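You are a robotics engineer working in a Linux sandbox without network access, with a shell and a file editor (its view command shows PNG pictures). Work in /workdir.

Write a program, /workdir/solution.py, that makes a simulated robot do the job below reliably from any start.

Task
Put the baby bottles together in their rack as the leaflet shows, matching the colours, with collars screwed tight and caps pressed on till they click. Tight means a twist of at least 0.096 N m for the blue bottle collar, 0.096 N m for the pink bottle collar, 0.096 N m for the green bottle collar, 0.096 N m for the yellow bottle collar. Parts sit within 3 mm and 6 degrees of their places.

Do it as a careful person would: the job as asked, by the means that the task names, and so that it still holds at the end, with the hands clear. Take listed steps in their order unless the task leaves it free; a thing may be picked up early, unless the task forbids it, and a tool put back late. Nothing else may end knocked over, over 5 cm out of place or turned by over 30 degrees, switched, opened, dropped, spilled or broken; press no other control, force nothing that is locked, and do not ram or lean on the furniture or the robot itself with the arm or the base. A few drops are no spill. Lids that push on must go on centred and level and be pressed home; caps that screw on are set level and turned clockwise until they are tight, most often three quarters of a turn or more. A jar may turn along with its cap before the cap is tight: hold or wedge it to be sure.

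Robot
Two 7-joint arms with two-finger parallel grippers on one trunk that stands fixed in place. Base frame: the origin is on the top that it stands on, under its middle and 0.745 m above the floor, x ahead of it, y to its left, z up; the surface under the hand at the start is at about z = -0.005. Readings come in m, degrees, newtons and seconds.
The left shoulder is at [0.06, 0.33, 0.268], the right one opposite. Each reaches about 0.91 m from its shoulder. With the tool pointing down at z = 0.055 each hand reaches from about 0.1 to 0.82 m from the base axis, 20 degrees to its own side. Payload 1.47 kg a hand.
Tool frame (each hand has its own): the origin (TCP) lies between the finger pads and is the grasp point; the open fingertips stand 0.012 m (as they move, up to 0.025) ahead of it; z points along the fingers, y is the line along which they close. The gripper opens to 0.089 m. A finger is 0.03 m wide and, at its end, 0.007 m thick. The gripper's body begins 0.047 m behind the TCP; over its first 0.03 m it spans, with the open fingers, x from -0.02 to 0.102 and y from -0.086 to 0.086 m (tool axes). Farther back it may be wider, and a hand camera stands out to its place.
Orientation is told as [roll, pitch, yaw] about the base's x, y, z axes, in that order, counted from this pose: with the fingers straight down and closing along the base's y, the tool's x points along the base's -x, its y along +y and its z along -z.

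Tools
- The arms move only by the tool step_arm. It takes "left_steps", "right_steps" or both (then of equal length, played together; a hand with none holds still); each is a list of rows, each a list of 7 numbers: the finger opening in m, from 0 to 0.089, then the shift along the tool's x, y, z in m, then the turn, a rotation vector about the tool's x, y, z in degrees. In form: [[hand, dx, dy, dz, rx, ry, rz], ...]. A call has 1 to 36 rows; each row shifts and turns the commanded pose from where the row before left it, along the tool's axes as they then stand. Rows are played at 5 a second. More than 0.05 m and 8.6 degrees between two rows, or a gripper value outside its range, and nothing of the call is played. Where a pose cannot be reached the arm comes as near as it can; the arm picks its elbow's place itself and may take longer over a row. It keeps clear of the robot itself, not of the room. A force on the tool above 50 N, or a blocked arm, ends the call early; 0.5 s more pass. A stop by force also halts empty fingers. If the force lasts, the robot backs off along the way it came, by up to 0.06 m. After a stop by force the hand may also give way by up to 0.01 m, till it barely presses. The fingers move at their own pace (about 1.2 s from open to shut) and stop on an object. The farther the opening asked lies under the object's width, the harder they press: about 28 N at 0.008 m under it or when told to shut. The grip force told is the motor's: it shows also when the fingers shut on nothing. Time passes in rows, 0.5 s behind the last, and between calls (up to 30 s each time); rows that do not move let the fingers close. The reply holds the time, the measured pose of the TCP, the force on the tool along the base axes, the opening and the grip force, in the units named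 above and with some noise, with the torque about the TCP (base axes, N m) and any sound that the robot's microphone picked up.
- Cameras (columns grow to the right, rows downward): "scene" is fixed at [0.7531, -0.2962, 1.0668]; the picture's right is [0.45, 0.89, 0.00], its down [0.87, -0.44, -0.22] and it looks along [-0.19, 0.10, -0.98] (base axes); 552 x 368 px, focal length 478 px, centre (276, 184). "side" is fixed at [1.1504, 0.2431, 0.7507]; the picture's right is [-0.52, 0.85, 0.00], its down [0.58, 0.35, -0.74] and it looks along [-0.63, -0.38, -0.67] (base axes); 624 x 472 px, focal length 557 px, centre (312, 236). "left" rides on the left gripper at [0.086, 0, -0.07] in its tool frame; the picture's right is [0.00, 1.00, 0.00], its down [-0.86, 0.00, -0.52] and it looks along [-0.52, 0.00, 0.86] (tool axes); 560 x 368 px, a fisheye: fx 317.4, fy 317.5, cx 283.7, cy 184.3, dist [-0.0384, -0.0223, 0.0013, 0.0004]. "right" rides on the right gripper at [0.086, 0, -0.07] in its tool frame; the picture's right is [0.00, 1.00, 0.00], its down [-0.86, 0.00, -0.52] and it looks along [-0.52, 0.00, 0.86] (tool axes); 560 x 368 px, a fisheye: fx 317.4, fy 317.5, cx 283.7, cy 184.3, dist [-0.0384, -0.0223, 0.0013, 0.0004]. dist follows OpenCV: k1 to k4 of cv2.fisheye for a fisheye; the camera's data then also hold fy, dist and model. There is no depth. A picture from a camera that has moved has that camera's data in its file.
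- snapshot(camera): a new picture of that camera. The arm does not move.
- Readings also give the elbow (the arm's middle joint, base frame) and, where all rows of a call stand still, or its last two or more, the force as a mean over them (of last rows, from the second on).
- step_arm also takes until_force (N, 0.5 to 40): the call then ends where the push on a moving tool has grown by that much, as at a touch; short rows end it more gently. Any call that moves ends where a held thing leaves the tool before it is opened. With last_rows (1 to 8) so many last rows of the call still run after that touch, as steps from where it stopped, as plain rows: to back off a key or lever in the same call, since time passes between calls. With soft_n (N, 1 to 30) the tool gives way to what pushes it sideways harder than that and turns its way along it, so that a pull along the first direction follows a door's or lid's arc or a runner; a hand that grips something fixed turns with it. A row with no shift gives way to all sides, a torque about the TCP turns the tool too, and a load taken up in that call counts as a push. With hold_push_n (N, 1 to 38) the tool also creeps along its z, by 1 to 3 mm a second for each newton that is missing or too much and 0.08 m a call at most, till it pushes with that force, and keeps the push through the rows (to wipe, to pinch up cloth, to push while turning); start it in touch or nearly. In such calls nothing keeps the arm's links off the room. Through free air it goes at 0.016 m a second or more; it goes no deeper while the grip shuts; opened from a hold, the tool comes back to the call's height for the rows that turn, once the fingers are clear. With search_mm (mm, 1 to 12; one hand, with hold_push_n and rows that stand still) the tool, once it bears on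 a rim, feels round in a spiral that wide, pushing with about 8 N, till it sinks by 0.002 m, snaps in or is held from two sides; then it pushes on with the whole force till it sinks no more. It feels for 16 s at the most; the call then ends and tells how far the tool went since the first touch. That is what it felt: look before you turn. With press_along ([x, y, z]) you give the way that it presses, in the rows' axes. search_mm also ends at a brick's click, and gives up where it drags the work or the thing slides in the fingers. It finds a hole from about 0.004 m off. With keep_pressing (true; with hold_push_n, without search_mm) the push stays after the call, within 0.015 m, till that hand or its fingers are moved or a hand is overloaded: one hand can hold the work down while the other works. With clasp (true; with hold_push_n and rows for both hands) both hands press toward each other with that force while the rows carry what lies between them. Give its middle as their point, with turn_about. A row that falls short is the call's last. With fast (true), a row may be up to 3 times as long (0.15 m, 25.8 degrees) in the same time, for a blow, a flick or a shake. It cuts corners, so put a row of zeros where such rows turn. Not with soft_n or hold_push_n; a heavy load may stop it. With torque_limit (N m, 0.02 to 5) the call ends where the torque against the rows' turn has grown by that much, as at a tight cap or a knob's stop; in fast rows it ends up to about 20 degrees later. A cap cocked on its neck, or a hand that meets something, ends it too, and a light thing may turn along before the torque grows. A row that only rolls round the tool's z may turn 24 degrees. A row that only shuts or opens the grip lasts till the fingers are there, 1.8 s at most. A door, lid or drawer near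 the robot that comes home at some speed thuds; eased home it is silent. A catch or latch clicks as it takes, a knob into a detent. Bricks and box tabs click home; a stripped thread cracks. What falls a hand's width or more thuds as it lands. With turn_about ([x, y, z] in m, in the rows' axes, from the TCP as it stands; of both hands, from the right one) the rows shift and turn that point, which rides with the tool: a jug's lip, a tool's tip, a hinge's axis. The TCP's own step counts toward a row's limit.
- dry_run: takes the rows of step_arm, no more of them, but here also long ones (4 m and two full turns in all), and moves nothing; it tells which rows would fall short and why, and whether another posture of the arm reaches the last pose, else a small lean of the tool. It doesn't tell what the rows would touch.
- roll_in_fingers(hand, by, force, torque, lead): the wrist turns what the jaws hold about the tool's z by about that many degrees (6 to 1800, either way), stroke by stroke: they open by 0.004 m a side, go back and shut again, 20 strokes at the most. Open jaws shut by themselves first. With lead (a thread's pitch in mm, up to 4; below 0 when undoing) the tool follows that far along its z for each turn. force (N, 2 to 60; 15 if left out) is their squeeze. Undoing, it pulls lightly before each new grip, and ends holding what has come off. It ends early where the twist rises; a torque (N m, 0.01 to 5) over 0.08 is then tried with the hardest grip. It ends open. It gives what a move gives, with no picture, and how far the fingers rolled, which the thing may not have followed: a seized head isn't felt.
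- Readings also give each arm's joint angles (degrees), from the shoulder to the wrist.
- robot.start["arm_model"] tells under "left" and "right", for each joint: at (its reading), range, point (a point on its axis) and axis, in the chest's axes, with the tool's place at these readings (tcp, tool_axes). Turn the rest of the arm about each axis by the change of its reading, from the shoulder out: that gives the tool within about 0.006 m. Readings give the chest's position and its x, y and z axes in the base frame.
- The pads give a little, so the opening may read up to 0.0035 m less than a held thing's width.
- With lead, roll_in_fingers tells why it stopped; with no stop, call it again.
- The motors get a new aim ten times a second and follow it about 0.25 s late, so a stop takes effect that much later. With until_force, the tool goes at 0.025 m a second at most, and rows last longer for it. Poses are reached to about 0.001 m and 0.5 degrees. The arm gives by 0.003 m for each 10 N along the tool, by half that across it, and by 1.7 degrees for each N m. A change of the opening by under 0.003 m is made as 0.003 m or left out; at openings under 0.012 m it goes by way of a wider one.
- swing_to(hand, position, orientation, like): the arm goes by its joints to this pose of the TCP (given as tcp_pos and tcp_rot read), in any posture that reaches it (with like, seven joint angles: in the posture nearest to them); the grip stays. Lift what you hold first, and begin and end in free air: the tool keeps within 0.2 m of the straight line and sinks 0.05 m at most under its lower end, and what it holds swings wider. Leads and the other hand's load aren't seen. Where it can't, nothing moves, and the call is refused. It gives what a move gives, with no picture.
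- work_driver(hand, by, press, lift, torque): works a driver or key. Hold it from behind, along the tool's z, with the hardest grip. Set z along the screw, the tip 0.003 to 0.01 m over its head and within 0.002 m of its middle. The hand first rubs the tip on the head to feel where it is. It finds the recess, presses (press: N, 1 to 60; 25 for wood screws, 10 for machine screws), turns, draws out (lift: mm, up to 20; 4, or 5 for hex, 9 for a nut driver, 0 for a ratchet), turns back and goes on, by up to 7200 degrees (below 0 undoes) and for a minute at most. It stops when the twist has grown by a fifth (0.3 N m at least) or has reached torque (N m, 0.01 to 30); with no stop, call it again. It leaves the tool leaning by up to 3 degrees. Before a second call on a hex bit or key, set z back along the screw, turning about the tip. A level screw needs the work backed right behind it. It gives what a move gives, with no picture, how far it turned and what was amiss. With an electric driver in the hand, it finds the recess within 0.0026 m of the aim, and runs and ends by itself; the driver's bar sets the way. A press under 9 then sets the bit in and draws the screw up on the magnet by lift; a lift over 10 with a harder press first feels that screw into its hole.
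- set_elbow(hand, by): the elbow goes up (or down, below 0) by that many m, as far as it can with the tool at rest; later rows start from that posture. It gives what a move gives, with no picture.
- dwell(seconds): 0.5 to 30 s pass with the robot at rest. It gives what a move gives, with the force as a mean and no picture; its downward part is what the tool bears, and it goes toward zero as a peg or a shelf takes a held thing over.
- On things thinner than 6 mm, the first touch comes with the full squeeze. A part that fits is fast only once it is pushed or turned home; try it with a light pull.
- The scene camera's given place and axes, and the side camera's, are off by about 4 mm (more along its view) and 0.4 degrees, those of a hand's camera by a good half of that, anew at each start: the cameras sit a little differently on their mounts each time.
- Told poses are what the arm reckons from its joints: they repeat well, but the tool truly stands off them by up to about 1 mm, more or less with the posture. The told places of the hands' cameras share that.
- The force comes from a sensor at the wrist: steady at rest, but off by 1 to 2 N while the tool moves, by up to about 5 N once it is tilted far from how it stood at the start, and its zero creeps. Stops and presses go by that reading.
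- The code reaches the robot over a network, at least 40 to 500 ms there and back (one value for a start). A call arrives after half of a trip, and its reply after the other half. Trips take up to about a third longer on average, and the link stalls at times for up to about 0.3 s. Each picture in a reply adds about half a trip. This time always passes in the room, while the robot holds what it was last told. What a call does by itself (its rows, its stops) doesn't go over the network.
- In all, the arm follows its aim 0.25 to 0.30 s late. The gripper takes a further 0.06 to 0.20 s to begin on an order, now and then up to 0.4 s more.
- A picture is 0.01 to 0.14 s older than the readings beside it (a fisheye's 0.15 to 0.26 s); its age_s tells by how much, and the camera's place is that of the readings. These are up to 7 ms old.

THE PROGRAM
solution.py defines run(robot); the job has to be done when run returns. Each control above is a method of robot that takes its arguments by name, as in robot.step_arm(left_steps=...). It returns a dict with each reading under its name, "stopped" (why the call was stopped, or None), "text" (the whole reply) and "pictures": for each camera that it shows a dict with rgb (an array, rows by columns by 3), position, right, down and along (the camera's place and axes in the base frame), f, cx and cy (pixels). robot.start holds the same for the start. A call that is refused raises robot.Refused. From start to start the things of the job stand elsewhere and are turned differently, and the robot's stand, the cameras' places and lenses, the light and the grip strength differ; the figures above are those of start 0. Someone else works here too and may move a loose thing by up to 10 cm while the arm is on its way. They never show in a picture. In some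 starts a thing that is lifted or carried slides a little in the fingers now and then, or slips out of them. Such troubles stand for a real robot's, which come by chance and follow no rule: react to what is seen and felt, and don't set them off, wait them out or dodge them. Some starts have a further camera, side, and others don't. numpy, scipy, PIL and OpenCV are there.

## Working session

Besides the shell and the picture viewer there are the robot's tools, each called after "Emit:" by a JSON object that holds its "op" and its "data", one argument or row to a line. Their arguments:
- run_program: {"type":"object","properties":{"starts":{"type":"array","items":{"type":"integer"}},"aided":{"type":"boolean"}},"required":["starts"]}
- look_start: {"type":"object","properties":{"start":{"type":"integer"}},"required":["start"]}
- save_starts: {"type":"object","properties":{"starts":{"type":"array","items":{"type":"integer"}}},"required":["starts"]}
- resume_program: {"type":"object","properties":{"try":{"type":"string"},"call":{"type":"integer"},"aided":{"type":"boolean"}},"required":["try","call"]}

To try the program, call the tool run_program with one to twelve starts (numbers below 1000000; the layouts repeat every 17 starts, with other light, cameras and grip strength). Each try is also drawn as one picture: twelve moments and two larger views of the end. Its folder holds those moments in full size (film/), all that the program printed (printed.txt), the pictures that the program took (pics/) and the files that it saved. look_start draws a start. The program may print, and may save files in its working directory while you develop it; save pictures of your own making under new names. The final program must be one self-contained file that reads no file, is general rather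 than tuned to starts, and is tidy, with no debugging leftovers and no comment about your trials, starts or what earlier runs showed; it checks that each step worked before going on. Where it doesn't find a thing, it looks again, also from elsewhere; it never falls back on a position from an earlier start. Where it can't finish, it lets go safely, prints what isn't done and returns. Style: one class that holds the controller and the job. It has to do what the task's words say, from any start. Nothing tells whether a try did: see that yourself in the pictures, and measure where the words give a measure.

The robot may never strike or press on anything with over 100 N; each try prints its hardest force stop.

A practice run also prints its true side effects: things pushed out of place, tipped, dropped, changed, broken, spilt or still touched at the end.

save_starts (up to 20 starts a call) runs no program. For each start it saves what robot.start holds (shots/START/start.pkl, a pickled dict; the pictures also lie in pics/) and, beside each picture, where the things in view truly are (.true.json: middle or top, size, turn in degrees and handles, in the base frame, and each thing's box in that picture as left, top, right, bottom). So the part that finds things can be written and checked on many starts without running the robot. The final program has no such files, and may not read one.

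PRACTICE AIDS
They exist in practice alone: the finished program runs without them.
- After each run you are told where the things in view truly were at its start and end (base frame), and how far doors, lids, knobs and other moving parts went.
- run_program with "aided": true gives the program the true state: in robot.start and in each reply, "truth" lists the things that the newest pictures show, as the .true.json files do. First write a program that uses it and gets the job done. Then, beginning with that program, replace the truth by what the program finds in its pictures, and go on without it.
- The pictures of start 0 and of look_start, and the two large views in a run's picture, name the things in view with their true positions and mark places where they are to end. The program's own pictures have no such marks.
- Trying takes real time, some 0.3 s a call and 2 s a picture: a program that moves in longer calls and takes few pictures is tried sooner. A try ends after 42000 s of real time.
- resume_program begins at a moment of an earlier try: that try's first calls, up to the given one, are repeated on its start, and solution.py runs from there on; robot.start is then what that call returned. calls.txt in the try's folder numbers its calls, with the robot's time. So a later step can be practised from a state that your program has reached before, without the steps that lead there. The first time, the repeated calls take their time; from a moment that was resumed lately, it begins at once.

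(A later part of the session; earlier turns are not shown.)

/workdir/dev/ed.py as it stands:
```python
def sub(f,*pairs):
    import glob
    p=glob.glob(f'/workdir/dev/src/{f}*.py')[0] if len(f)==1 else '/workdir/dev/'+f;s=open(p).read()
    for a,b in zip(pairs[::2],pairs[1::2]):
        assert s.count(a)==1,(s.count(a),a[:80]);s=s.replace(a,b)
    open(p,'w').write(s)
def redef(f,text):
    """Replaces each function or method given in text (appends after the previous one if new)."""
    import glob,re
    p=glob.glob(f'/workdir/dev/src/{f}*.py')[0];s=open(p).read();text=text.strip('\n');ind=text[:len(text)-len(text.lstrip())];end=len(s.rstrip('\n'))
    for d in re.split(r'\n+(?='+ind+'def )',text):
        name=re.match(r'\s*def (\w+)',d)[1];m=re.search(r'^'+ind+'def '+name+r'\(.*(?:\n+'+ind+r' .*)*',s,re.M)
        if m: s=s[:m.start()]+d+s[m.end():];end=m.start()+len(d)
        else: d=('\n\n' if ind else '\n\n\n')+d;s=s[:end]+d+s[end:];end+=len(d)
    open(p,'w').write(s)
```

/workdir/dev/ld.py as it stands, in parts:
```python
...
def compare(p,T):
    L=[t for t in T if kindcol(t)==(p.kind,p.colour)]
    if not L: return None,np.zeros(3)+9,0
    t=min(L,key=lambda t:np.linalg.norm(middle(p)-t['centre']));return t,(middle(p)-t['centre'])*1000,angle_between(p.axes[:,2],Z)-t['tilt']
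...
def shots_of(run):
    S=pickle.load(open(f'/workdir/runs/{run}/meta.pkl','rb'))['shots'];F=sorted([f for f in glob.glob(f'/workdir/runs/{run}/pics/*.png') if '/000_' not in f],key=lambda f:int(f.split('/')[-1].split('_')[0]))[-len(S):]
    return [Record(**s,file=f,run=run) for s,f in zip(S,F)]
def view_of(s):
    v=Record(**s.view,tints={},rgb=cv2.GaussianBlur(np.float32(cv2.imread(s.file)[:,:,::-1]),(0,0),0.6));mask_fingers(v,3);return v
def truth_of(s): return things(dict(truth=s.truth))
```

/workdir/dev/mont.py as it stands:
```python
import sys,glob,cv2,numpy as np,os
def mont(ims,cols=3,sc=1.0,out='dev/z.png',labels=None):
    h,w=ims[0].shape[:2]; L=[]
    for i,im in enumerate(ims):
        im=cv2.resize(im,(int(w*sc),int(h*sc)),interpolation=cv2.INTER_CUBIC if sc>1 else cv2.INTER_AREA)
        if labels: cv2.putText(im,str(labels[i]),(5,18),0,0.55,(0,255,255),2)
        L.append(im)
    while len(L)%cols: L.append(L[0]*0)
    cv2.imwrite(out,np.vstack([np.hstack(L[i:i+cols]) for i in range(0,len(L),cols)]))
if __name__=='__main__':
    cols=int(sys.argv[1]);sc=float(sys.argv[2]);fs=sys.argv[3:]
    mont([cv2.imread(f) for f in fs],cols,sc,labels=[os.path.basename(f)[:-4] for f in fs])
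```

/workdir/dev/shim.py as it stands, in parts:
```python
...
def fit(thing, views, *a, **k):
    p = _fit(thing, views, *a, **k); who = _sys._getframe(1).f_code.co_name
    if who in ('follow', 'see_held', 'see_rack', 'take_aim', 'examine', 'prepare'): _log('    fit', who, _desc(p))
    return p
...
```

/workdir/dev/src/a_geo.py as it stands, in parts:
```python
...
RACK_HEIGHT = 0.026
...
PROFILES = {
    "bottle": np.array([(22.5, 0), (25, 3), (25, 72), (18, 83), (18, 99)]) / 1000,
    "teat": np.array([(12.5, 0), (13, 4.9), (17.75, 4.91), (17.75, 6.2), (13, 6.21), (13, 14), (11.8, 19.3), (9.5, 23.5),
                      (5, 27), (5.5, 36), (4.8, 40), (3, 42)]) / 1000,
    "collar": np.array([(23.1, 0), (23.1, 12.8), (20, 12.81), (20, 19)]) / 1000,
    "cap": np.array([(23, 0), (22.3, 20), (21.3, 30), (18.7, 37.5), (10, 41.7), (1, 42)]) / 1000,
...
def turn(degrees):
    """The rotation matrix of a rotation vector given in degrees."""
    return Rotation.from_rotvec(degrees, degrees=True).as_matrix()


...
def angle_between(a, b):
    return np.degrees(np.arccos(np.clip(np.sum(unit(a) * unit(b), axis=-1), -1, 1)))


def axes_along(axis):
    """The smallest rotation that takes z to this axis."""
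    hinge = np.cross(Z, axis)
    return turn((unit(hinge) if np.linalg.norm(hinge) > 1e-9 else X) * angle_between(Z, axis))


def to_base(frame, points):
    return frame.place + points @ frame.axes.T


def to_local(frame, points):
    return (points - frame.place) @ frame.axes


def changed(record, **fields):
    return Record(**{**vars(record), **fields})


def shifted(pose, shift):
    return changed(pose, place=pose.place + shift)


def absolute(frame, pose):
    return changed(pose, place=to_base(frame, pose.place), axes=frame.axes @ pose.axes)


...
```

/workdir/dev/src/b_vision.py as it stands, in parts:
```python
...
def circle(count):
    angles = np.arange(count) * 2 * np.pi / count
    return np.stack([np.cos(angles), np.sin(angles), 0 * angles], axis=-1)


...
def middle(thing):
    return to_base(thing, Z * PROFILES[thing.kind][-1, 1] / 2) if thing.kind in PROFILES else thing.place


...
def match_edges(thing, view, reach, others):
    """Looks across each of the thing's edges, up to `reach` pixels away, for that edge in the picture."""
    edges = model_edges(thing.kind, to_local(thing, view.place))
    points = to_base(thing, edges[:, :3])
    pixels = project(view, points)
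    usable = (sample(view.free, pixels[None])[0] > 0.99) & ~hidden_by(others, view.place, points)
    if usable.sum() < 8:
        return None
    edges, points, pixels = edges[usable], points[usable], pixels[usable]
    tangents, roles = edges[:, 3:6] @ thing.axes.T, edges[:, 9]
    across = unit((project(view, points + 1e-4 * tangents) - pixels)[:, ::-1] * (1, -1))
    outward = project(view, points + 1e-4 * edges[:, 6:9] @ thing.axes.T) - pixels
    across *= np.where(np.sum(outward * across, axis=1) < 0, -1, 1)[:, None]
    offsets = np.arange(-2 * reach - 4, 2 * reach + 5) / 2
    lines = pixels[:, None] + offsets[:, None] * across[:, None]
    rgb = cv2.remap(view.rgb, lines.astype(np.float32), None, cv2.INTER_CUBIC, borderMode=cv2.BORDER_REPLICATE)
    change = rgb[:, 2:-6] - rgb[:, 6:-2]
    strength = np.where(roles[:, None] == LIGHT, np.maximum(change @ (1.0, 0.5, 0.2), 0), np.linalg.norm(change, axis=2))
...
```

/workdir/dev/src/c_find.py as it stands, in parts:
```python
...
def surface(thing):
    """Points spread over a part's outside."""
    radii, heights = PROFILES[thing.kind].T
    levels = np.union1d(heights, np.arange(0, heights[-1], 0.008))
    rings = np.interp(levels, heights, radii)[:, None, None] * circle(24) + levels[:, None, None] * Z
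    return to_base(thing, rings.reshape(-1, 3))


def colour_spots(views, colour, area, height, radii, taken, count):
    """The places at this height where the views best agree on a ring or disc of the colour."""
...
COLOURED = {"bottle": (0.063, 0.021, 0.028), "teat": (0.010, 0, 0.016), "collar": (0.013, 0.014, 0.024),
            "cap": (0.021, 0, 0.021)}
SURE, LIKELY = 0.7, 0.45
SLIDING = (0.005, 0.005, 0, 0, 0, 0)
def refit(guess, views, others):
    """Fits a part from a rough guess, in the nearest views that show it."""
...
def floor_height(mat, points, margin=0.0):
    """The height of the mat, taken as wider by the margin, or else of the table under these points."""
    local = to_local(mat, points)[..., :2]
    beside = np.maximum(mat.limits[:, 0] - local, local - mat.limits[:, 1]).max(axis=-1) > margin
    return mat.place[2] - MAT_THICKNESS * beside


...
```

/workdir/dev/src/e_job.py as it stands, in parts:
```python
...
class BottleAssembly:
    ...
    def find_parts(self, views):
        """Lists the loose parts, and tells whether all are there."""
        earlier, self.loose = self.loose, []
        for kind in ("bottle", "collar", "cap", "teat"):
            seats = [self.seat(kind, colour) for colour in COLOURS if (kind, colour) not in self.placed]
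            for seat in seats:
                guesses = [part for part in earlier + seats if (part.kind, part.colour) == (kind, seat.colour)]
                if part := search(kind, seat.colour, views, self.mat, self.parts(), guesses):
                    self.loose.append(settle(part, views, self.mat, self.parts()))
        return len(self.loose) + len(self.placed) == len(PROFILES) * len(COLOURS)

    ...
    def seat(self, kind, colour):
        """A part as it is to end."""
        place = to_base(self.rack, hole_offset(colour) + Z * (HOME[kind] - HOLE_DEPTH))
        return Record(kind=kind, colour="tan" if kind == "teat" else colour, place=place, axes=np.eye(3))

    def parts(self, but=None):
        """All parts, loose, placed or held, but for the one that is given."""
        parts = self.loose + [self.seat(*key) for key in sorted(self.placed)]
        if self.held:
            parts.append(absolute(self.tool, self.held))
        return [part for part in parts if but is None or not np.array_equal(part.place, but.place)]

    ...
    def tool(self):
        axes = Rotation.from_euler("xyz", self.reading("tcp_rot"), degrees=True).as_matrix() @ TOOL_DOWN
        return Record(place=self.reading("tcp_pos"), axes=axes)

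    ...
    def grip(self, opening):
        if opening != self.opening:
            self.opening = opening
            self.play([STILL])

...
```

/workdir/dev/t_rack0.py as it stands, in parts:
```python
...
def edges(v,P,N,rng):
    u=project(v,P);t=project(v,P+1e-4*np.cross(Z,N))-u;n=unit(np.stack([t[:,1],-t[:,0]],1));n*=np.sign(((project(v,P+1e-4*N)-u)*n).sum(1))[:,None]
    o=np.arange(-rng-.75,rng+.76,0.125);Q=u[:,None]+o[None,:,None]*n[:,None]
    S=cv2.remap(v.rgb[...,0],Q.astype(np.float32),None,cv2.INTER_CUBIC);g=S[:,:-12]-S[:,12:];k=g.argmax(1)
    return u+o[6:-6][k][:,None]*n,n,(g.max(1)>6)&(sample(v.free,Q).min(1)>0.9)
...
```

View /workdir/dev/z.png

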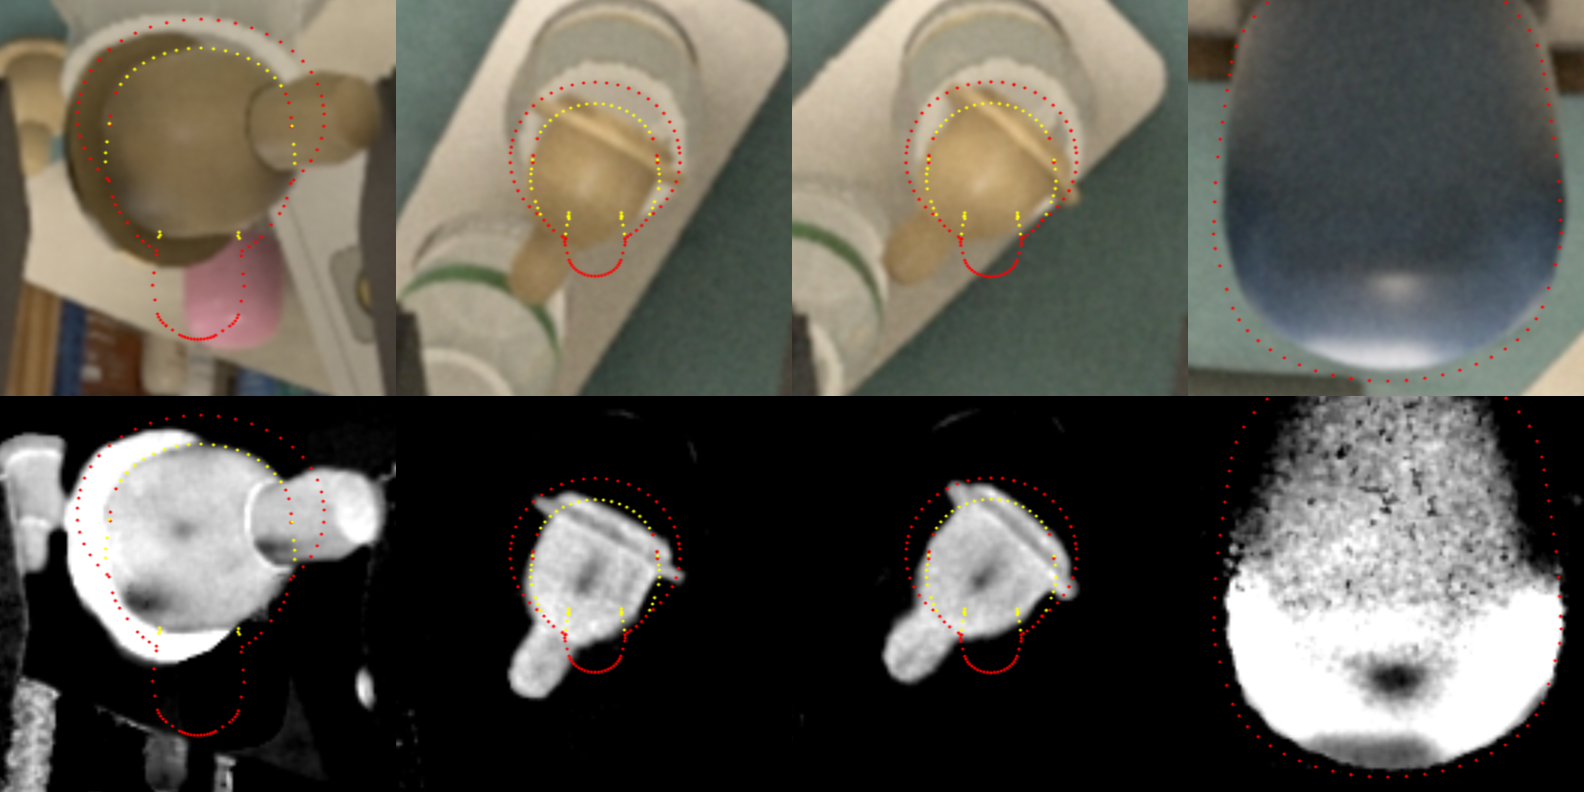

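```bash
cd /workdir; export OMP_NUM_THREADS=1 OPENBLAS_NUM_THREADS=1
python - <<'E'
exec(open('dev/ed.py').read())
sub('b','''    points = to_base(thing, edges[:, :3])
    pixels''','''    squash = getattr(thing, "squash", np.eye(3))
    points = to_base(thing, edges[:, :3] @ squash)
    pixels''','edges[:, 3:6] @ thing.axes.T','edges[:, 3:6] @ squash @ thing.axes.T')
redef('c','''
def search(seat, views, mat, loose, placed, guesses):
    """The best match for the part that belongs on this seat, wherever and however it lies; None if none is likely."""
    kind, colour = seat.kind, seat.colour
    height, *radii = COLOURED[kind]
    rivals = loose + [other for other in placed if other.kind == kind]
    taken = [to_base(other, Z * COLOURED[other.kind][0]) for other in rivals]
    area, level = mat.place[:2, None] + ((-0.36, 0.4), (-0.52, 0.52)), mat.place[2]

    def trial(place, axis):
        part = refit(Record(kind=kind, colour=colour, place=place, axes=axes_along(axis)), views, loose + placed)
        lowest = surface(part)[:, 2].min()
        resting = -0.016 < lowest - level < RACK_HEIGHT + 0.006
        perched = abs(lowest - seat.place[2] - 0.005) < 0.02 and abs(to_local(mat, middle(part))[0]) < 0.04
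        apart = all(np.linalg.norm(middle(part) - middle(other)) > 0.024 for other in (rivals if perched else loose + placed))
        return changed(part, score=part.score * (resting or perched) * apart)

    def batches():
        for guess in guesses:
            yield [trial(guess.place, guess.axes[:, 2])]
        leaning, fallen = list(turn(circle(6) * 40) @ Z), [*circle(10), -Z]
        for spot_height, shape, axes in ((level + height - 0.003, radii, [Z]),
                                         (level + (0.036 if kind == "bottle" else 0.016), (0, 0.012), fallen),
                                         (level + height * 0.9, (0, 0.014), leaning),
                                         (seat.place[2] + height + 0.005, (0, 0.014), [Z] + leaning + fallen)):
            for spot in colour_spots(views, colour, area, spot_height, shape, taken, 4):
                spot = spot - Z * 0.014 * (kind == "bottle" and axes is fallen)
                yield [trial(spot - height * axis, axis) for axis in axes]

    best = Record(score=0)
    for batch in batches():
        best = max(best, *batch, key=lambda part: part.score)
        if best.score > SURE:
            break
    return best if best.score > LIKELY else None


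def settle(part, views, mat, others):
    """Rests a part on what is under it: upright, if the views bear that out as well as its fitted tilt."""
    views = sorted(views, key=lambda view: np.linalg.norm(view.place - part.place))[:6]
    for _ in range(2):
        points = surface(part)
        gap = np.min(points[:, 2] - floor_height(mat, points, -0.004))
        if abs(gap) > 0.007:
            return part
        part = fit(shifted(part, -Z * gap), views, (0.005, 0.005, 0, 3, 3, 3), (4, 2, 2), others)
    if angle_between(part.axes[:, 2], Z) > 16:
        return part
    foot = np.append(middle(part)[:2], floor_height(mat, middle(part)))
    upright = fit(changed(part, place=foot, axes=np.eye(3)), views, SLIDING, (4, 2, 2), others)
    levels = floor_height(mat, upright.place + circle(16) * (PROFILES[part.kind][:, 0].max() - 0.003))
    return upright if upright.score > (0.92 if np.ptp(levels) else 0.75) * part.score else part
''')
sub('e','search(kind, seat.colour, views, self.mat, self.parts(), guesses)','search(seat, views, self.mat, self.loose, placed, guesses)',
'''        earlier, self.loose = self.loose, []
''','''        earlier, self.loose = self.loose, []
        placed = self.parts()
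''','for part in earlier + seats if','for part in earlier if')
E
cat > dev/t_held.py <<'E'
exec(open('dev/ld.py').read())
rng=np.random.default_rng(0)
R={}
for run in sys.argv[1:]:
  for s in shots_of(run):
    if s.held and s.where.endswith('take_aim'):
        p=absolute(s.tool,s.held);t,e,a=compare(p,truth_of(s))
        if np.linalg.norm(e)>2 or abs(a)>1.5: continue
        v=view_of(s);w=2*np.abs(to_local(s.tool,v.fingers[0])[:,1]).min();y=s.held.axes[1];p.squash=np.eye(3)-(1-min(w/s.held.grip.width,1))*np.outer(y,y);A=s.tool.axes
        def err(q): return [*((middle(q)-middle(p))@A*1000),np.degrees(np.cross(p.axes[:,2],q.axes[:,2])@A[:,1]),q.score]
        k=fit(p,[v],(.002,.001,0,0,0,0),(8,5,3,2,2),axes=A);f=fit(p,[v],(.005,.001,.005,0,8,0),(8,5,3,2,2),axes=A)
        R.setdefault(p.kind,[]).append(err(k)[::4]+err(f))
for k,r in R.items(): print(k);print(np.round(r,2))
E
python dev/t_held.py 015_start0
```

```text
bottle
[[ 0.04  0.85 -0.    0.78 -0.15 -0.28  0.85]
 [-0.17  0.85 -0.28 -0.01 -0.09 -0.28  0.85]
 [-0.17  0.83  0.22  0.08 -0.38 -0.09  0.86]
 [ 0.09  0.85  0.27 -0.08 -0.24 -0.12  0.85]
 [-0.25  0.74  0.73 -0.11 -0.96 -0.22  0.88]
 [-0.05  0.74  0.88  0.38 -0.93 -0.19  0.86]
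 [ 0.18  0.78 -0.5   0.24  0.5  -0.08  0.84]
 [-0.11  0.8  -0.92 -0.01  0.48 -0.23  0.87]
 [ 0.    0.89  0.43 -0.11 -0.31  0.04  0.89]
 [ 0.16  0.9   0.04 -0.07  0.1   0.01  0.9 ]]
teat
[[ 0.53  0.73  0.71  0.38 -0.36 -1.83  0.8 ]
 [-0.38  0.69 -0.36  0.78 -0.13 -1.46  0.78]
 [ 1.1   0.73  0.41 -0.8   0.32 -1.68  0.74]
 [-0.28  0.68  1.95 -1.28 -2.94 -6.26  0.75]
 [ 0.84  0.6   1.3   0.29 -0.53 -1.35  0.62]
 [-1.47  0.41  2.15 -1.29 -3.78 -8.38  0.56]
 [ 0.17  0.75  0.46 -0.14 -0.39 -1.5   0.79]
 [ 0.02  0.73  0.39  1.26 -0.49 -1.83  0.78]
 [-0.36  0.51 -1.86  0.17  1.63  0.21  0.64]
 [ 0.35  0.64 -1.99 -0.27  2.38  3.86  0.76]]
collar
[[ 0.16  0.64  0.01  0.27  0.34  0.86  0.66]
 [ 0.28  0.63  0.1   0.64  0.44  0.85  0.66]
 [ 0.17  0.73  1.02 -0.25 -1.05  1.61  0.82]
 [-0.6   0.74  0.31 -0.07 -1.04  1.09  0.8 ]
 [-0.18  0.67  1.5   0.56 -1.73 -0.39  0.85]
 [-0.11  0.62  1.9   0.35 -2.26 -0.14  0.83]
 [-0.44  0.6  -0.49  0.14  0.23  0.73  0.61]
 [ 0.07  0.55 -0.08  0.32  0.29  0.51  0.57]]
cap
[[ 0.21  0.53  1.58  0.24 -2.35 -1.82  0.53]
 [ 0.26  0.74 -0.42  0.1   0.2   2.73  0.77]
 [ 0.62  0.79 -0.37 -0.29  0.52  2.9   0.81]]
```

```bash
cd /workdir; wc -l dev/src/*; cat dev/src/e_job.py
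```

```text
  165 dev/src/a_geo.py
  215 dev/src/b_vision.py
  160 dev/src/c_find.py
  124 dev/src/d_arm.py
  572 dev/src/e_job.py
 1236 total


# Heights of the parts' feet over the foot of their bottle: where they are set down, and where they end.
SET_DOWN = {"bottle": 0.0, "teat": 0.0945, "collar": 0.095, "cap": 0.103}
HOME = {"bottle": 0.0, "teat": 0.0945, "collar": 0.089, "cap": 0.102}
# A part that is let go with less tilt than this comes to stand on its foot.
RIGHTING = {"bottle": 3, "teat": 30, "collar": 45, "cap": 25}
MOST_LEAN = 31
TIGHT = 0.16  # N m; a margin over the 0.096 that is asked for.
TRIES = 6
STILL = np.zeros(6)

# Places for the left camera, mirrored for the right one: x and y from the rack, z, and the tool's yaw and pitch.
OVERVIEWS = (((0, 0.3, 0.42, 180, 10), (0.14, 0.3, 0.4, 180, 31), (0.14, 0.1, 0.4, 180, 31), (0, 0.1, 0.42, 180, 10)),
             ((-0.15, 0.4, 0.36, 250, 10), (0.2, 0.36, 0.3, 190, 31), (0.04, 0.2, 0.3, 180, 15), (0.2, 0.18, 0.3, 170, 31),
              (0.15, 0.02, 0.3, 150, 31), (-0.07, 0.06, 0.33, 180, 5)))
RACK_VIEWS = ((0, 0.2, 0.25, 260, -10), (0.1, 0.03, 0.26, 180, 0), (0, -0.14, 0.26, 80, 0))


class BottleAssembly:
    """Drives one arm at a time through the job. A step that goes wrong raises RuntimeError and is tried anew."""

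    def __init__(self, robot):
        self.robot = robot
        self.readings = robot.start
        self.arms = {}
        chest = np.array(robot.start["chest position"])
        for hand, side in SIDES.items():
            model = {name: np.array(value) for name, value in robot.start["arm_model"][hand].items()}
            self.arms[hand] = Record(**model, side=side, chest=chest, shoulder=chest + model["point"][0], least_turn=25,
                                     mounting=np.zeros(6), white=np.ones(3, np.float32))
        self.hand = "left"
        self.opening = OPEN
        self.held = None
        self.clicked = False
        self.rack = self.mat = None
        self.leaflet = np.empty((0, 3))
        self.loose = []
        self.placed, self.done = set(), set()
        self.mishaps = Counter()
        self.random = np.random.default_rng(0)

    # The job

    def run(self):
        try:
            self.prepare()
            for kind in PROFILES:
                for colour in COLOURS * TRIES:
                    if self.next_kind(colour) == kind:
                        self.attempt(kind, colour)
            self.park()
        except RuntimeError as mishap:
            print(f"Stopped: {mishap}.")
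        undone = [f"{kind} for the {colour} place" for kind in PROFILES for colour in COLOURS if (kind, colour) not in self.done]
        print("Not done: " + ", ".join(undone) + "." if undone else "All four bottles are put together.")

    def next_kind(self, colour):
        return next((kind for kind in PROFILES if (kind, colour) not in self.done), None)

    def attempt(self, kind, colour):
        try:
            self.assemble(kind, colour)
            self.done.add((kind, colour))
        except RuntimeError as mishap:
            print(f"{kind} for the {colour} place: {mishap}.")
            self.mishaps[kind, colour] += 1
            self.free_hand()
            self.survey()

    def assemble(self, kind, colour):
        if (kind, colour) not in self.placed:
            self.bring(kind, colour)
        part = self.examine(kind, colour)
        if kind == "collar":
            self.screw(part)
        elif kind == "cap":
            self.press(part)

    def bring(self, kind, colour):
        """Takes a part to its place, by way of the mat if it has to be gripped anew."""
        for _ in range(5):
            plan = self.plan_grasp(kind, colour)
            self.pick(plan)
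            if plan.direct and (way := self.plan_seating(kind, colour)):
                return self.put_in(kind, colour, way)
            self.put_aside(self.seat(kind, colour).place)
        raise RuntimeError("found no grip that fits its place")

    def free_hand(self):
        """Leaves the hand empty and above everything."""
        for _ in range(3):
            try:
                self.withdraw()
                if self.held:
                    self.put_aside(self.tool.place)
                return
            except RuntimeError as mishap:
                print(f"Freeing the hand: {mishap}.")

    # Picking and placing

    def pick(self, plan):
        self.use(plan.hand)
        self.grip(plan.grip.width + SLACK)
        self.travel(plan.hover)
        part, views, grasp = plan.part, [], relative(plan.part, plan.pose)
        others = self.parts(plan.part)
        for gap in (0.06, 0.0, None):
            views.append(self.look())
            part = self.follow(part, views, others)
            if gap is not None:
                self.approach(shifted(absolute(part, grasp), plan.up * gap))
        if np.linalg.norm(absolute(part, grasp).place - self.tool.place) > 0.002:
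            self.approach(absolute(part, grasp))
        self.grip(plan.grip.squeeze)
        self.loose = [other for other in self.loose if other is not plan.part]
        self.held = changed(relative(self.tool, part), grip=plan.grip)
        self.move(shifted(self.tool, plan.up * 0.02), 0.007)
        self.move(changed(self.tool, place=plan.hover.place))

    def put_in(self, kind, colour, way):
        self.travel(way.hover)
        self.clicked = False
        entry = HOLE_DEPTH + 0.008 if kind == "bottle" else 0.013
        for _ in range(3):
            self.move(shifted(self.take_aim(kind, colour), Z * 0.065))
            pose = self.take_aim(kind, colour)
            self.move(shifted(pose, Z * 0.05))
            if not self.move(shifted(pose, Z * entry), until_force=5):
                self.touch(shifted(pose, -Z * 0.004))
            if self.tool.place[2] - pose.place[2] > 0.003:
                self.push([STILL] * 3, 5, search_mm=3)
            if self.tool.place[2] - pose.place[2] < 0.004:
                self.placed.add((kind, colour))
                return self.release(Z)
            self.move(shifted(self.tool, Z * 0.08))
        raise RuntimeError("it does not go into its place")

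    def take_aim(self, kind, colour):
        """Sees how the part sits in the fingers and where its place is, and gives the tool's pose to set it down."""
        view = self.look()
        self.see_held(view)
        self.see_rack([view])
        target = self.seat("bottle", colour).place + Z * SET_DOWN[kind]
        if kind != "bottle":
            base = self.seat("collar" if kind == "cap" else "bottle", colour)
            seen = fit(base, [view], (0.002, 0.002, 0, 0, 0, 0), (5, 3, 2, 2), self.parts(base))
            if seen.score > LIKELY:
                target[:2] = seen.place[:2]
        if angle_between(self.held.axes[:, 2], self.tool.axes[2]) > 20:
            raise RuntimeError("it turned in the fingers")
        return holding(self.held, target, self.tool.axes)

    def put_aside(self, towards):
        """Sets the held part on a free spot of the mat, as near upright as the grip allows."""
        self.see_held(self.look())
        way = self.plan_aside(towards)
        self.travel(way.hover)
        if not self.move(shifted(way.pose, Z * 0.02), until_force=6):
            self.touch(shifted(way.pose, -Z * 0.005))
        part = absolute(self.tool, self.held)
        if angle_between(part.axes[:, 2], Z) < RIGHTING[part.kind] + 5:
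            part = changed(part, place=np.append(part.place[:2], self.mat.place[2]), axes=np.eye(3))
        self.loose.append(part)
        self.release(Z, SLACK)

    def release(self, away, slack=0.012):
        width, self.held = self.held.grip.width, None
        self.grip(width + slack)
        self.move(shifted(self.tool, away * 0.03), 0.01)
        self.withdraw()

    # Screwing and pressing

    def screw(self, collar):
        """Runs the collar down by its upper ring, pressing so that the bottle does not turn along, then tightens it."""
        for _ in range(4):
            self.grip_ring(collar, 145)
            if self.twist(collar, 288, 24, 8, 0.05) > 0.04:
                break
        for force in (22, 30, 38):
            self.grip_ring(collar, 60)
            if self.twist(collar, 100, 3, force, TIGHT) > 0.85 * TIGHT:
                break
        else:
            raise RuntimeError("the collar does not come tight")
        self.grip(0.056)
        self.withdraw()

    def grip_ring(self, collar, wound):
        """Grips the collar's upper ring, with the wrist wound back from its middle by so many degrees."""
        self.grip(0.054)
        back = self.reading("joint angles")[6] * self.arm.side - wound
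        self.play(np.tile(np.r_[STILL[:5], back / 14], (14, 1)))
        upright = axes_along(-self.tool.axes[:, 2]).T @ self.tool.axes
        for height in (0.0368, 0.040, 0.0335):
            self.approach(Record(place=collar.place + Z * (height + 0.004), axes=upright))
            self.approach(Record(place=collar.place + Z * height, axes=upright))
            self.grip(0.03)
            if abs(self.reading("width") - 0.040) < 0.003:
                return
            self.grip(0.054)
        raise RuntimeError("the fingers miss the collar's ring")

    def twist(self, collar, degrees, pace, force, limit):
        """Turns the gripped collar under a push, notes how it sinks, and gives the torque that it took."""
        self.play([STILL] * 3)
        zero = self.reading("torque")[2]
        self.play([STILL] * 5, hold_push_n=force)
        stopped = self.play([np.r_[STILL[:5], pace]] * int(degrees / pace), hold_push_n=force, torque_limit=limit)
        torque = self.reading("torque")[2] - zero
        self.ease()
        collar.place = np.append(collar.place[:2], self.tool.place[2] - 0.0368)
        return max(torque, limit * stopped)

    def press(self, cap):
        """Presses on the cap's top with shut fingers until it clicks."""
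        top = changed(self.tool, place=to_base(cap, Z * 0.042) + Z * fingertip(0))
        self.move(shifted(top, Z * 0.02))
        self.grip(0)
        self.move(shifted(top, Z * 0.008))
        if not self.touch(shifted(top, -Z * 0.006)):
            raise RuntimeError("the fingers do not meet the cap")
        for force in (18, 28, 38):
            self.push([STILL] * 10, force)
            if self.clicked:
                return self.withdraw()
        raise RuntimeError("the cap does not click")

    # Looking

    def prepare(self):
        """Finds the rack, the leaflet and the mat, measures how the cameras sit on their mounts, and finds the parts."""
        for self.hand in SIDES:
            self.move(shifted(self.tool, Z * max(0.34 - self.tool.place[2], 0)))
        self.use("left")
        views = []
        for x, y in ((0.46, 0.05), (0.5, -0.12), (0.5, 0.22), (0.62, 0.05)):
            self.travel(Record(place=np.array([x - 0.04, y, 0.33]), axes=tool_axes(180, 28)))
            views.append(self.look())
            rack = fit(find_rack(views, 0.03), views, (0.02, 0.02, 0.02, 0, 0, 5), (10, 6, 4, 2, 2))
            if rack.score > LIKELY and len(views) > 1:
                break
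        else:
            raise RuntimeError("the rack is not to be seen")
        self.rack, self.arm.white[:] = rack, white_of(rack, views)
        self.see_surroundings(views)
        views, racks = [], []
        for hand, arm in self.arms.items():
            own = self.look_from(hand, RACK_VIEWS[::-1] + OVERVIEWS[0][::-1])
            racks.append(fit(rack, own, (0.02, 0.02, 0.02, 0, 0, 5), (14, 10, 7, 5, 3, 2, 2, 2), mounting=arm.mounting))
            arm.white[:] = white_of(racks[-1], own)
            for view in own:
                mask_fingers(view, 2)
            views += own
        self.rack = changed(racks[0], place=np.mean([rack.place for rack in racks], axis=0))
        self.see_surroundings(views)
        self.survey(views)

    def see_surroundings(self, views):
        self.mat, self.leaflet = find_mat(views, self.rack), find_leaflet(views, self.rack)
        for arm in self.arms.values():
            arm.least_turn = least_turn(arm, self.leaflet)

    def survey(self, views=()):
        """Finds the rack and all loose parts anew, looking from further places if one is missing."""
        for places in OVERVIEWS:
            if places is not OVERVIEWS[0] or not views:
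                for hand in sorted(SIDES, key=lambda hand: hand != self.hand):
                    views = [*views, *self.look_from(hand, places)]
            guesses = (self.rack, find_rack(views, self.rack.place[2]))
            self.rack = max((fit(guess, views, (0.01, 0.01, 0, 0, 0, 3), others=self.parts()) for guess in guesses),
                            key=lambda rack: rack.score)
            if self.find_parts(views):
                return

    def find_parts(self, views):
        """Lists the loose parts, and tells whether all are there."""
        earlier, self.loose = self.loose, []
        placed = self.parts()
        for kind in ("bottle", "collar", "cap", "teat"):
            seats = [self.seat(kind, colour) for colour in COLOURS if (kind, colour) not in self.placed]
            for seat in seats:
                guesses = [part for part in earlier if (part.kind, part.colour) == (kind, seat.colour)]
                if part := search(seat, views, self.mat, self.loose, placed, guesses):
                    self.loose.append(settle(part, views, self.mat, self.parts()))
        return len(self.loose) + len(self.placed) == len(PROFILES) * len(COLOURS)

    def look_from(self, hand, places):
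        """Takes a picture from as near to each of these places as the arm can safely get."""
        self.use(hand)
        self.grip(OPEN)
        side, views = self.arm.side, []
        changes = grid((0, -0.05, 0.05, 0.1), (0, -0.06, 0.06, 0.12, 0.2), (0, 0.05), (0, -25, 25), (0, -15, 15))
        for place in places:
            x, y, z, yaws, pitches = (place + changes).T
            axes = self.rack.axes @ tool_axes(side * yaws, pitches)
            cameras = to_base(self.rack, np.stack([x, side * y, z - RACK_HEIGHT], axis=1))
            costs = np.abs(changes) @ (300, 300, 300, 0.6, 1)
            if way := self.plan(hand, Record(place=cameras - axes @ CAMERA_IN_TOOL, axes=axes), costs, OPEN):
                self.travel(way.pose)
                views.append(self.look())
        return views

    def look(self):
        self.call("dwell", seconds=0.5)
        picture = self.robot.snapshot(camera=self.hand)["pictures"][self.hand]
        view = make_view(picture, self.hand, self.tool, self.reading("width"))
        view.white = self.arm.white
        if self.arm.mounting.any():
            mount(view, self.arm.mounting)
            mask_fingers(view, 3)
        return view

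    def follow(self, part, views, others):
        """Refines a part's pose as the hand nears it, and makes sure that it is still there."""
        latest = fit(part, views[-1:], SLIDING, (10, 6, 4, 2, 2), others)
        if latest.score < 0.3:
            raise RuntimeError("it is no longer where it was")
        if np.linalg.norm(latest.place - part.place) > 0.004:
            del views[:-1]
        if len(views) == 1:
            return latest
        return settle(fit(latest, views, (0.002, 0.002, 0.0005, 1, 1, 1), (4, 3, 2, 2), others), views, self.mat, others)

    def see_held(self, view):
        """Notes how the part sits in the fingers, also if it slid or turned there."""
        part, axes = absolute(self.tool, self.held), self.tool.axes
        kept = fit(part, [view], (0.002, 0.001, 0, 0, 0, 0), (8, 5, 3, 2, 2), axes=axes)
        slid = fit(part, [view], (0.005, 0.001, 0.005, 0, 8, 0), (20, 14, 8, 5, 3, 2, 2), axes=axes)
        self.held = relative(self.tool, slid if slid.score > kept.score + 0.12 else kept)

    def see_rack(self, views):
        rack = fit(self.rack, views, (0.005, 0.005, 0, 0, 0, 2), (10, 6, 3, 2, 2), self.parts())
        if rack.score < 0.3:
            raise RuntimeError("the rack is no longer where it was")
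        self.rack = rack

    def examine(self, kind, colour):
        """Looks at a placed part from two sides, and takes it for loose again unless it sits right."""
        seat, views = self.seat(kind, colour), []
        if self.reach(self.hand, seat.place) > 0.62:
            self.use(min(SIDES, key=lambda hand: self.reach(hand, seat.place)))
        above = self.seat("bottle", colour).place + Z * 0.195
        for axes in sorted(self.rack.axes @ tool_axes(np.array([100, 260])), key=lambda axes: -np.sum(axes * self.tool.axes)):
            self.travel(Record(place=above, axes=axes))
            views.append(self.look())
        self.see_rack(views)
        seat = self.seat(kind, colour)
        guess = shifted(seat, Z * (SET_DOWN[kind] - HOME[kind]) / 2)
        part = fit(guess, views, (0.005, 0.005, 0.005, 5, 5, 5), (12, 8, 5, 3, 2, 2), self.parts(seat))
        offset, tilt = middle(part) - middle(guess), angle_between(part.axes[:, 2], Z)
        if part.score < 0.3 or np.hypot(*offset[:2]) > 0.0035 or offset[2] > guess.place[2] - seat.place[2] + 0.0035 or tilt > 8:
            self.placed.remove((kind, colour))
            self.loose.append(part)
            raise RuntimeError("it does not sit right")
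        return changed(guess, place=guess.place + offset)

    # What is where

    def seat(self, kind, colour):
        """A part as it is to end."""
        place = to_base(self.rack, hole_offset(colour) + Z * (HOME[kind] - HOLE_DEPTH))
        return Record(kind=kind, colour="tan" if kind == "teat" else colour, place=place, axes=np.eye(3))

    def parts(self, but=None):
        """All parts, loose, placed or held, but for the one that is given."""
        parts = self.loose + [self.seat(*key) for key in sorted(self.placed)]
        if self.held:
            parts.append(absolute(self.tool, self.held))
        return [part for part in parts if but is None or not np.array_equal(part.place, but.place)]

    def obstacles(self, but=None):
        """Points over all that the hand must keep off."""
        but = absolute(self.tool, self.held) if self.held else but
        clouds = [self.leaflet] + [surface(part) for part in self.parts(but)]
        for arm in self.arms.values():
            clouds += [arm.shoulder + circle(24) * COLUMN_RADIUS - Z * drop for drop in np.arange(0.1, 0.27, 0.02)]
        if self.rack:
            clouds.append(to_base(self.rack, grid(*(np.arange(*span, 0.006) for span in RACK_OUTLINE), [0])))
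        return np.vstack(clouds)

    def ceiling(self):
        """The height above which a part can be carried anywhere."""
        return self.mat.place[2] + (0.14 if all(kind == "bottle" for kind, _ in self.placed) else 0.175)

    def reach(self, hand, place):
        return np.linalg.norm((place - self.arms[hand].shoulder)[..., :2], axis=-1)

    # Planning

    def plan(self, hand, poses, costs, opening, ups=Z, rise=0.0, but=None):
        """The best of these poses for the hand to come down to along `ups`, from `rise` higher; None if none will do."""
        arm, blocks, obstacles = self.arms[hand], hand_blocks(opening), self.obstacles(but)
        ups = np.broadcast_to(ups, poses.place.shape)
        hovers = shifted(poses, ups * rise / ups[:, 2:])
        (low, reached), (high, above) = joint_angles(arm, poses), joint_angles(arm, hovers)
        usable = reached & above & (np.abs(low - high).max(axis=1) < 70) & (floor_room(poses, blocks[-6:], self.mat) > 0.005)
        costs = costs + np.abs(low[:, 6]) / 40 + np.maximum(np.abs(low[:, 4]) - 60, 0) / 4
        best = None
        for i in np.flatnonzero(usable)[np.argsort(costs[usable])]:
            if best and costs[i] >= best.cost:
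                break
            way = Record(place=np.linspace(poses.place[i], hovers.place[i], int(rise / 0.02) + 1), axes=poses.axes[i])
            near = obstacles[np.linalg.norm(obstacles - poses.place[i], axis=1) < 0.4]
            room = min(block_room(way, blocks, near), link_room(arm, np.array([low[i], high[i]]), obstacles))
            cost = costs[i] + 60 * (1 - room / AMPLE) ** 3
            if room > 0.003 and (not best or cost < best.cost):
                best = Record(hand=hand, pose=select(poses, i), hover=select(hovers, i), up=ups[i], cost=cost, index=i, room=room)
        return best

    def plan_grasp(self, kind, colour):
        seat, plans = self.seat(kind, colour), []
        candidates = [part for part in self.loose if (part.kind, part.colour) == (kind, seat.colour)]
        for part in sorted(candidates, key=lambda part: part.place[1]):
            for grip in GRIPS[kind]:
                poses, leans, costs = grasps(part, grip, self.mat)
                if not len(costs):
                    continue
                costs = costs + self.random.uniform(0, 8 * self.mishaps[kind, colour], len(costs))
                closing = poses.axes[:, :, 1]
                ups = unit(unit(Z - closing * closing[:, 2:]) - poses.axes[:, :, 2])
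                rise = max(self.ceiling() - surface(part)[:, 2].min(), 0.07)
                for hand in SIDES:
                    direct = grip.fits & (leans < MOST_LEAN) & (self.reach(hand, seat.place) < 0.66 + 0.003 * leans)
                    extra = 60 * ~direct + 2 * (hand != self.hand)
                    if way := self.plan(hand, poses, costs + extra, grip.width + SLACK, ups, rise, part):
                        plans.append(changed(way, part=part, grip=grip, direct=direct[way.index]))
            if plans:
                return min(plans, key=lambda plan: plan.cost)
        raise RuntimeError("there is no room to grip it" if candidates else "it is not to be seen")

    def plan_seating(self, kind, colour):
        axes = turn(np.outer(np.arange(0, 360, 10), Z)) @ holding(self.held, np.zeros(3), self.tool.axes).axes
        target = self.seat("bottle", colour).place + Z * SET_DOWN[kind]
        poses = Record(place=target - axes @ self.held.place, axes=axes)
        costs = 6 * np.abs(axes[:, :, 1] @ self.rack.axes[:, 1])
        return self.plan(self.hand, poses, costs, self.held.grip.width + 0.012, rise=max(self.ceiling() - target[2], 0.075))

    def plan_aside(self, towards):
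        """A way to stand the held part on the mat or, if the grip does not allow that, to lay it down sideways."""
        held = self.held
        taker = min(SIDES, key=lambda hand: self.reach(hand, towards))
        spots = to_base(self.mat, grid(*(np.arange(low + 0.04, high - 0.035, 0.015) for low, high in self.mat.limits), [0]))
        free = cdist(spots[:, :2], self.obstacles()[:, :2]).min(axis=1)
        spot_costs = (2000 * np.maximum(0.075 - free, 0) + 100 * np.abs(self.reach(taker, spots) - 0.5)
                      + 1000 * np.maximum(np.maximum(self.reach(self.hand, spots), self.reach(taker, spots)) - 0.66, 0))
        chosen = []
        for i in np.argsort(spot_costs):
            if free[i] > 0.04 and len(chosen) < 8 and all(np.linalg.norm(spots[i] - spots[j]) > 0.04 for j in chosen):
                chosen.append(i)
        indices, yaws, tilts = grid(chosen, np.arange(0, 360, 15), [*range(-45, 46, 5), -90, 90]).T
        pitches = np.degrees(np.arctan2(held.axes[0, 2], -held.axes[2, 2])) + tilts
        standing = np.abs(tilts) <= RIGHTING[held.kind]
        usable = (np.cos(np.radians(pitches)) > 0.45) & (standing | (np.abs(tilts) == 90))
        axes, spots = tool_axes(yaws[usable], pitches[usable]), spots[indices[usable]]
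        places = spots - axes @ middle(held)
        places[:, 2] = self.mat.place[2] - (axes[:, 2] @ surface(held).T).min(axis=1)
        radial = np.abs(np.sum(axes @ held.axes[:, 2] * unit((spots - self.arms[taker].shoulder) * (1, 1, 0)), axis=1))
        costs = (spot_costs[indices[usable]] + np.where(standing[usable], np.abs(tilts[usable]), 200 + 60 * radial)
                 + 1.5 * np.maximum(angle_between(axes[:, :, 2], -Z) - 45, 0))
        way = self.plan(self.hand, Record(place=places, axes=axes), costs, held.grip.width + SLACK,
                        rise=self.ceiling() - self.mat.place[2])
        if not way:
            raise RuntimeError("there is no room to set it down")
        return way

    # Moving

    @property
    def arm(self):
        return self.arms[self.hand]

    @property
    def tool(self):
        axes = Rotation.from_euler("xyz", self.reading("tcp_rot"), degrees=True).as_matrix() @ TOOL_DOWN
        return Record(place=self.reading("tcp_pos"), axes=axes)

    def reading(self, name):
        return np.array(self.readings[f"{self.hand}_{name}"])

    def call(self, control, **arguments):
        """Runs one of the robot's controls, makes sure that a held part still is, and tells whether it was stopped."""
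        try:
            self.readings = getattr(self.robot, control)(**arguments)
        except self.robot.Refused as refusal:
            raise RuntimeError(f"the robot refused a move ({refusal})") from refusal
        self.clicked |= "snap" in self.readings["text"].partition("heard:")[2]
        if self.held and self.reading("width") < self.held.grip.squeeze + 0.0015:
            self.held = None
            raise RuntimeError("it slipped out of the fingers")
        return bool(self.readings["stopped"])

    def play(self, rows, **options):
        steps = [[float(self.opening), *map(float, row)] for row in rows]
        return self.call("step_arm", **{f"{self.hand}_steps": steps}, **options)

    def grip(self, opening):
        if opening != self.opening:
            self.opening = opening
            self.play([STILL])

    def move(self, pose, step=0.03, **options):
        """Moves the tool straight to a pose, and tells whether it was stopped on the way."""
        goal = relative(self.tool, pose)
        spin = turn_vector(goal.axes)
        count = min(int(max(np.linalg.norm(goal.place) / step, np.linalg.norm(spin) / 8)) + 1, 34)
        rows = [np.r_[goal.place @ turn(spin * row / count), spin] / count for row in range(count)]
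        return self.play(rows + [STILL] * 2, **options)

    def approach(self, pose):
        if self.move(pose, until_force=7):
            raise RuntimeError("the hand met something on its way")

    def touch(self, pose):
        return self.move(pose, 0.0015, until_force=3.5)

    def push(self, rows, force, **options):
        self.play(rows, hold_push_n=force, press_along=(-self.tool.axes[2]).tolist(), **options)
        self.ease()

    def ease(self):
        """Backs off until the arm, which gives under a push, bears no more."""
        for _ in range(6):
            force = self.reading("contact_force")[2]
            if force < 2.5:
                return
            self.move(shifted(self.tool, Z * 0.00045 * force), 0.004)

    def withdraw(self):
        """Lifts the hand, with what it holds, above everything."""
        lowest = surface(absolute(self.tool, self.held))[:, 2].min() if self.held else self.tool.place[2] - 0.025
        up = unit(3 * Z - self.tool.axes[:, 2])
        if lowest < self.ceiling():
            self.move(shifted(self.tool, up * (self.ceiling() - lowest) / up[2]))

    def travel(self, goal):
        """Swings the arm to a pose in free air, by way of points higher up and further out if need be."""
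        arm, obstacles, blocks = self.arm, self.obstacles(), hand_blocks(self.opening)
        if self.held:
            blocks = np.vstack([blocks, [np.stack([surface(self.held).min(axis=0), surface(self.held).max(axis=0)], axis=1)]])
        detours = [[shifted(end, away) for end in ends] for away in ((0, 0, 0.05), (0.06, 0, 0.05), (0.03, 0, 0.13))
                   for ends in ([goal], [self.tool], [self.tool, goal])]
        best = Record(room=-1)
        for route in ([*stops, goal] for stops in [[], *detours]):
            angles, reached = joint_angles(arm, Record(place=np.array([p.place for p in route]), axes=np.array([p.axes for p in route])))
            if reached[:-1].all():
                path = np.linspace([self.reading("joint angles"), *angles[:-1]], angles, 16, axis=1).reshape(-1, 7)[1:-1]
                room = min(block_room(arm_pose(arm, path), blocks, obstacles), link_room(arm, path, obstacles))
                if room > best.room + 0.002:
                    best = Record(room=room, route=route, angles=angles)
                if room > 0.8 * AMPLE:
                    break
        for pose, angles in zip(best.route, best.angles):
            orientation = Rotation.from_matrix(pose.axes @ TOOL_DOWN).as_euler("xyz", degrees=True)
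            if self.call("swing_to", hand=self.hand, position=pose.place.tolist(), orientation=orientation.tolist(),
                         like=angles.tolist()):
                raise RuntimeError("the arm was stopped on its way")

    def park(self):
        self.grip(OPEN)
        self.travel(Record(place=np.array([0.36, self.arm.side * 0.52, 0.35]), axes=tool_axes(180 + self.arm.side * 20)))

    def use(self, hand):
        if hand != self.hand:
            self.park()
            self.hand = hand


def run(robot):
    BottleAssembly(robot).run()
```

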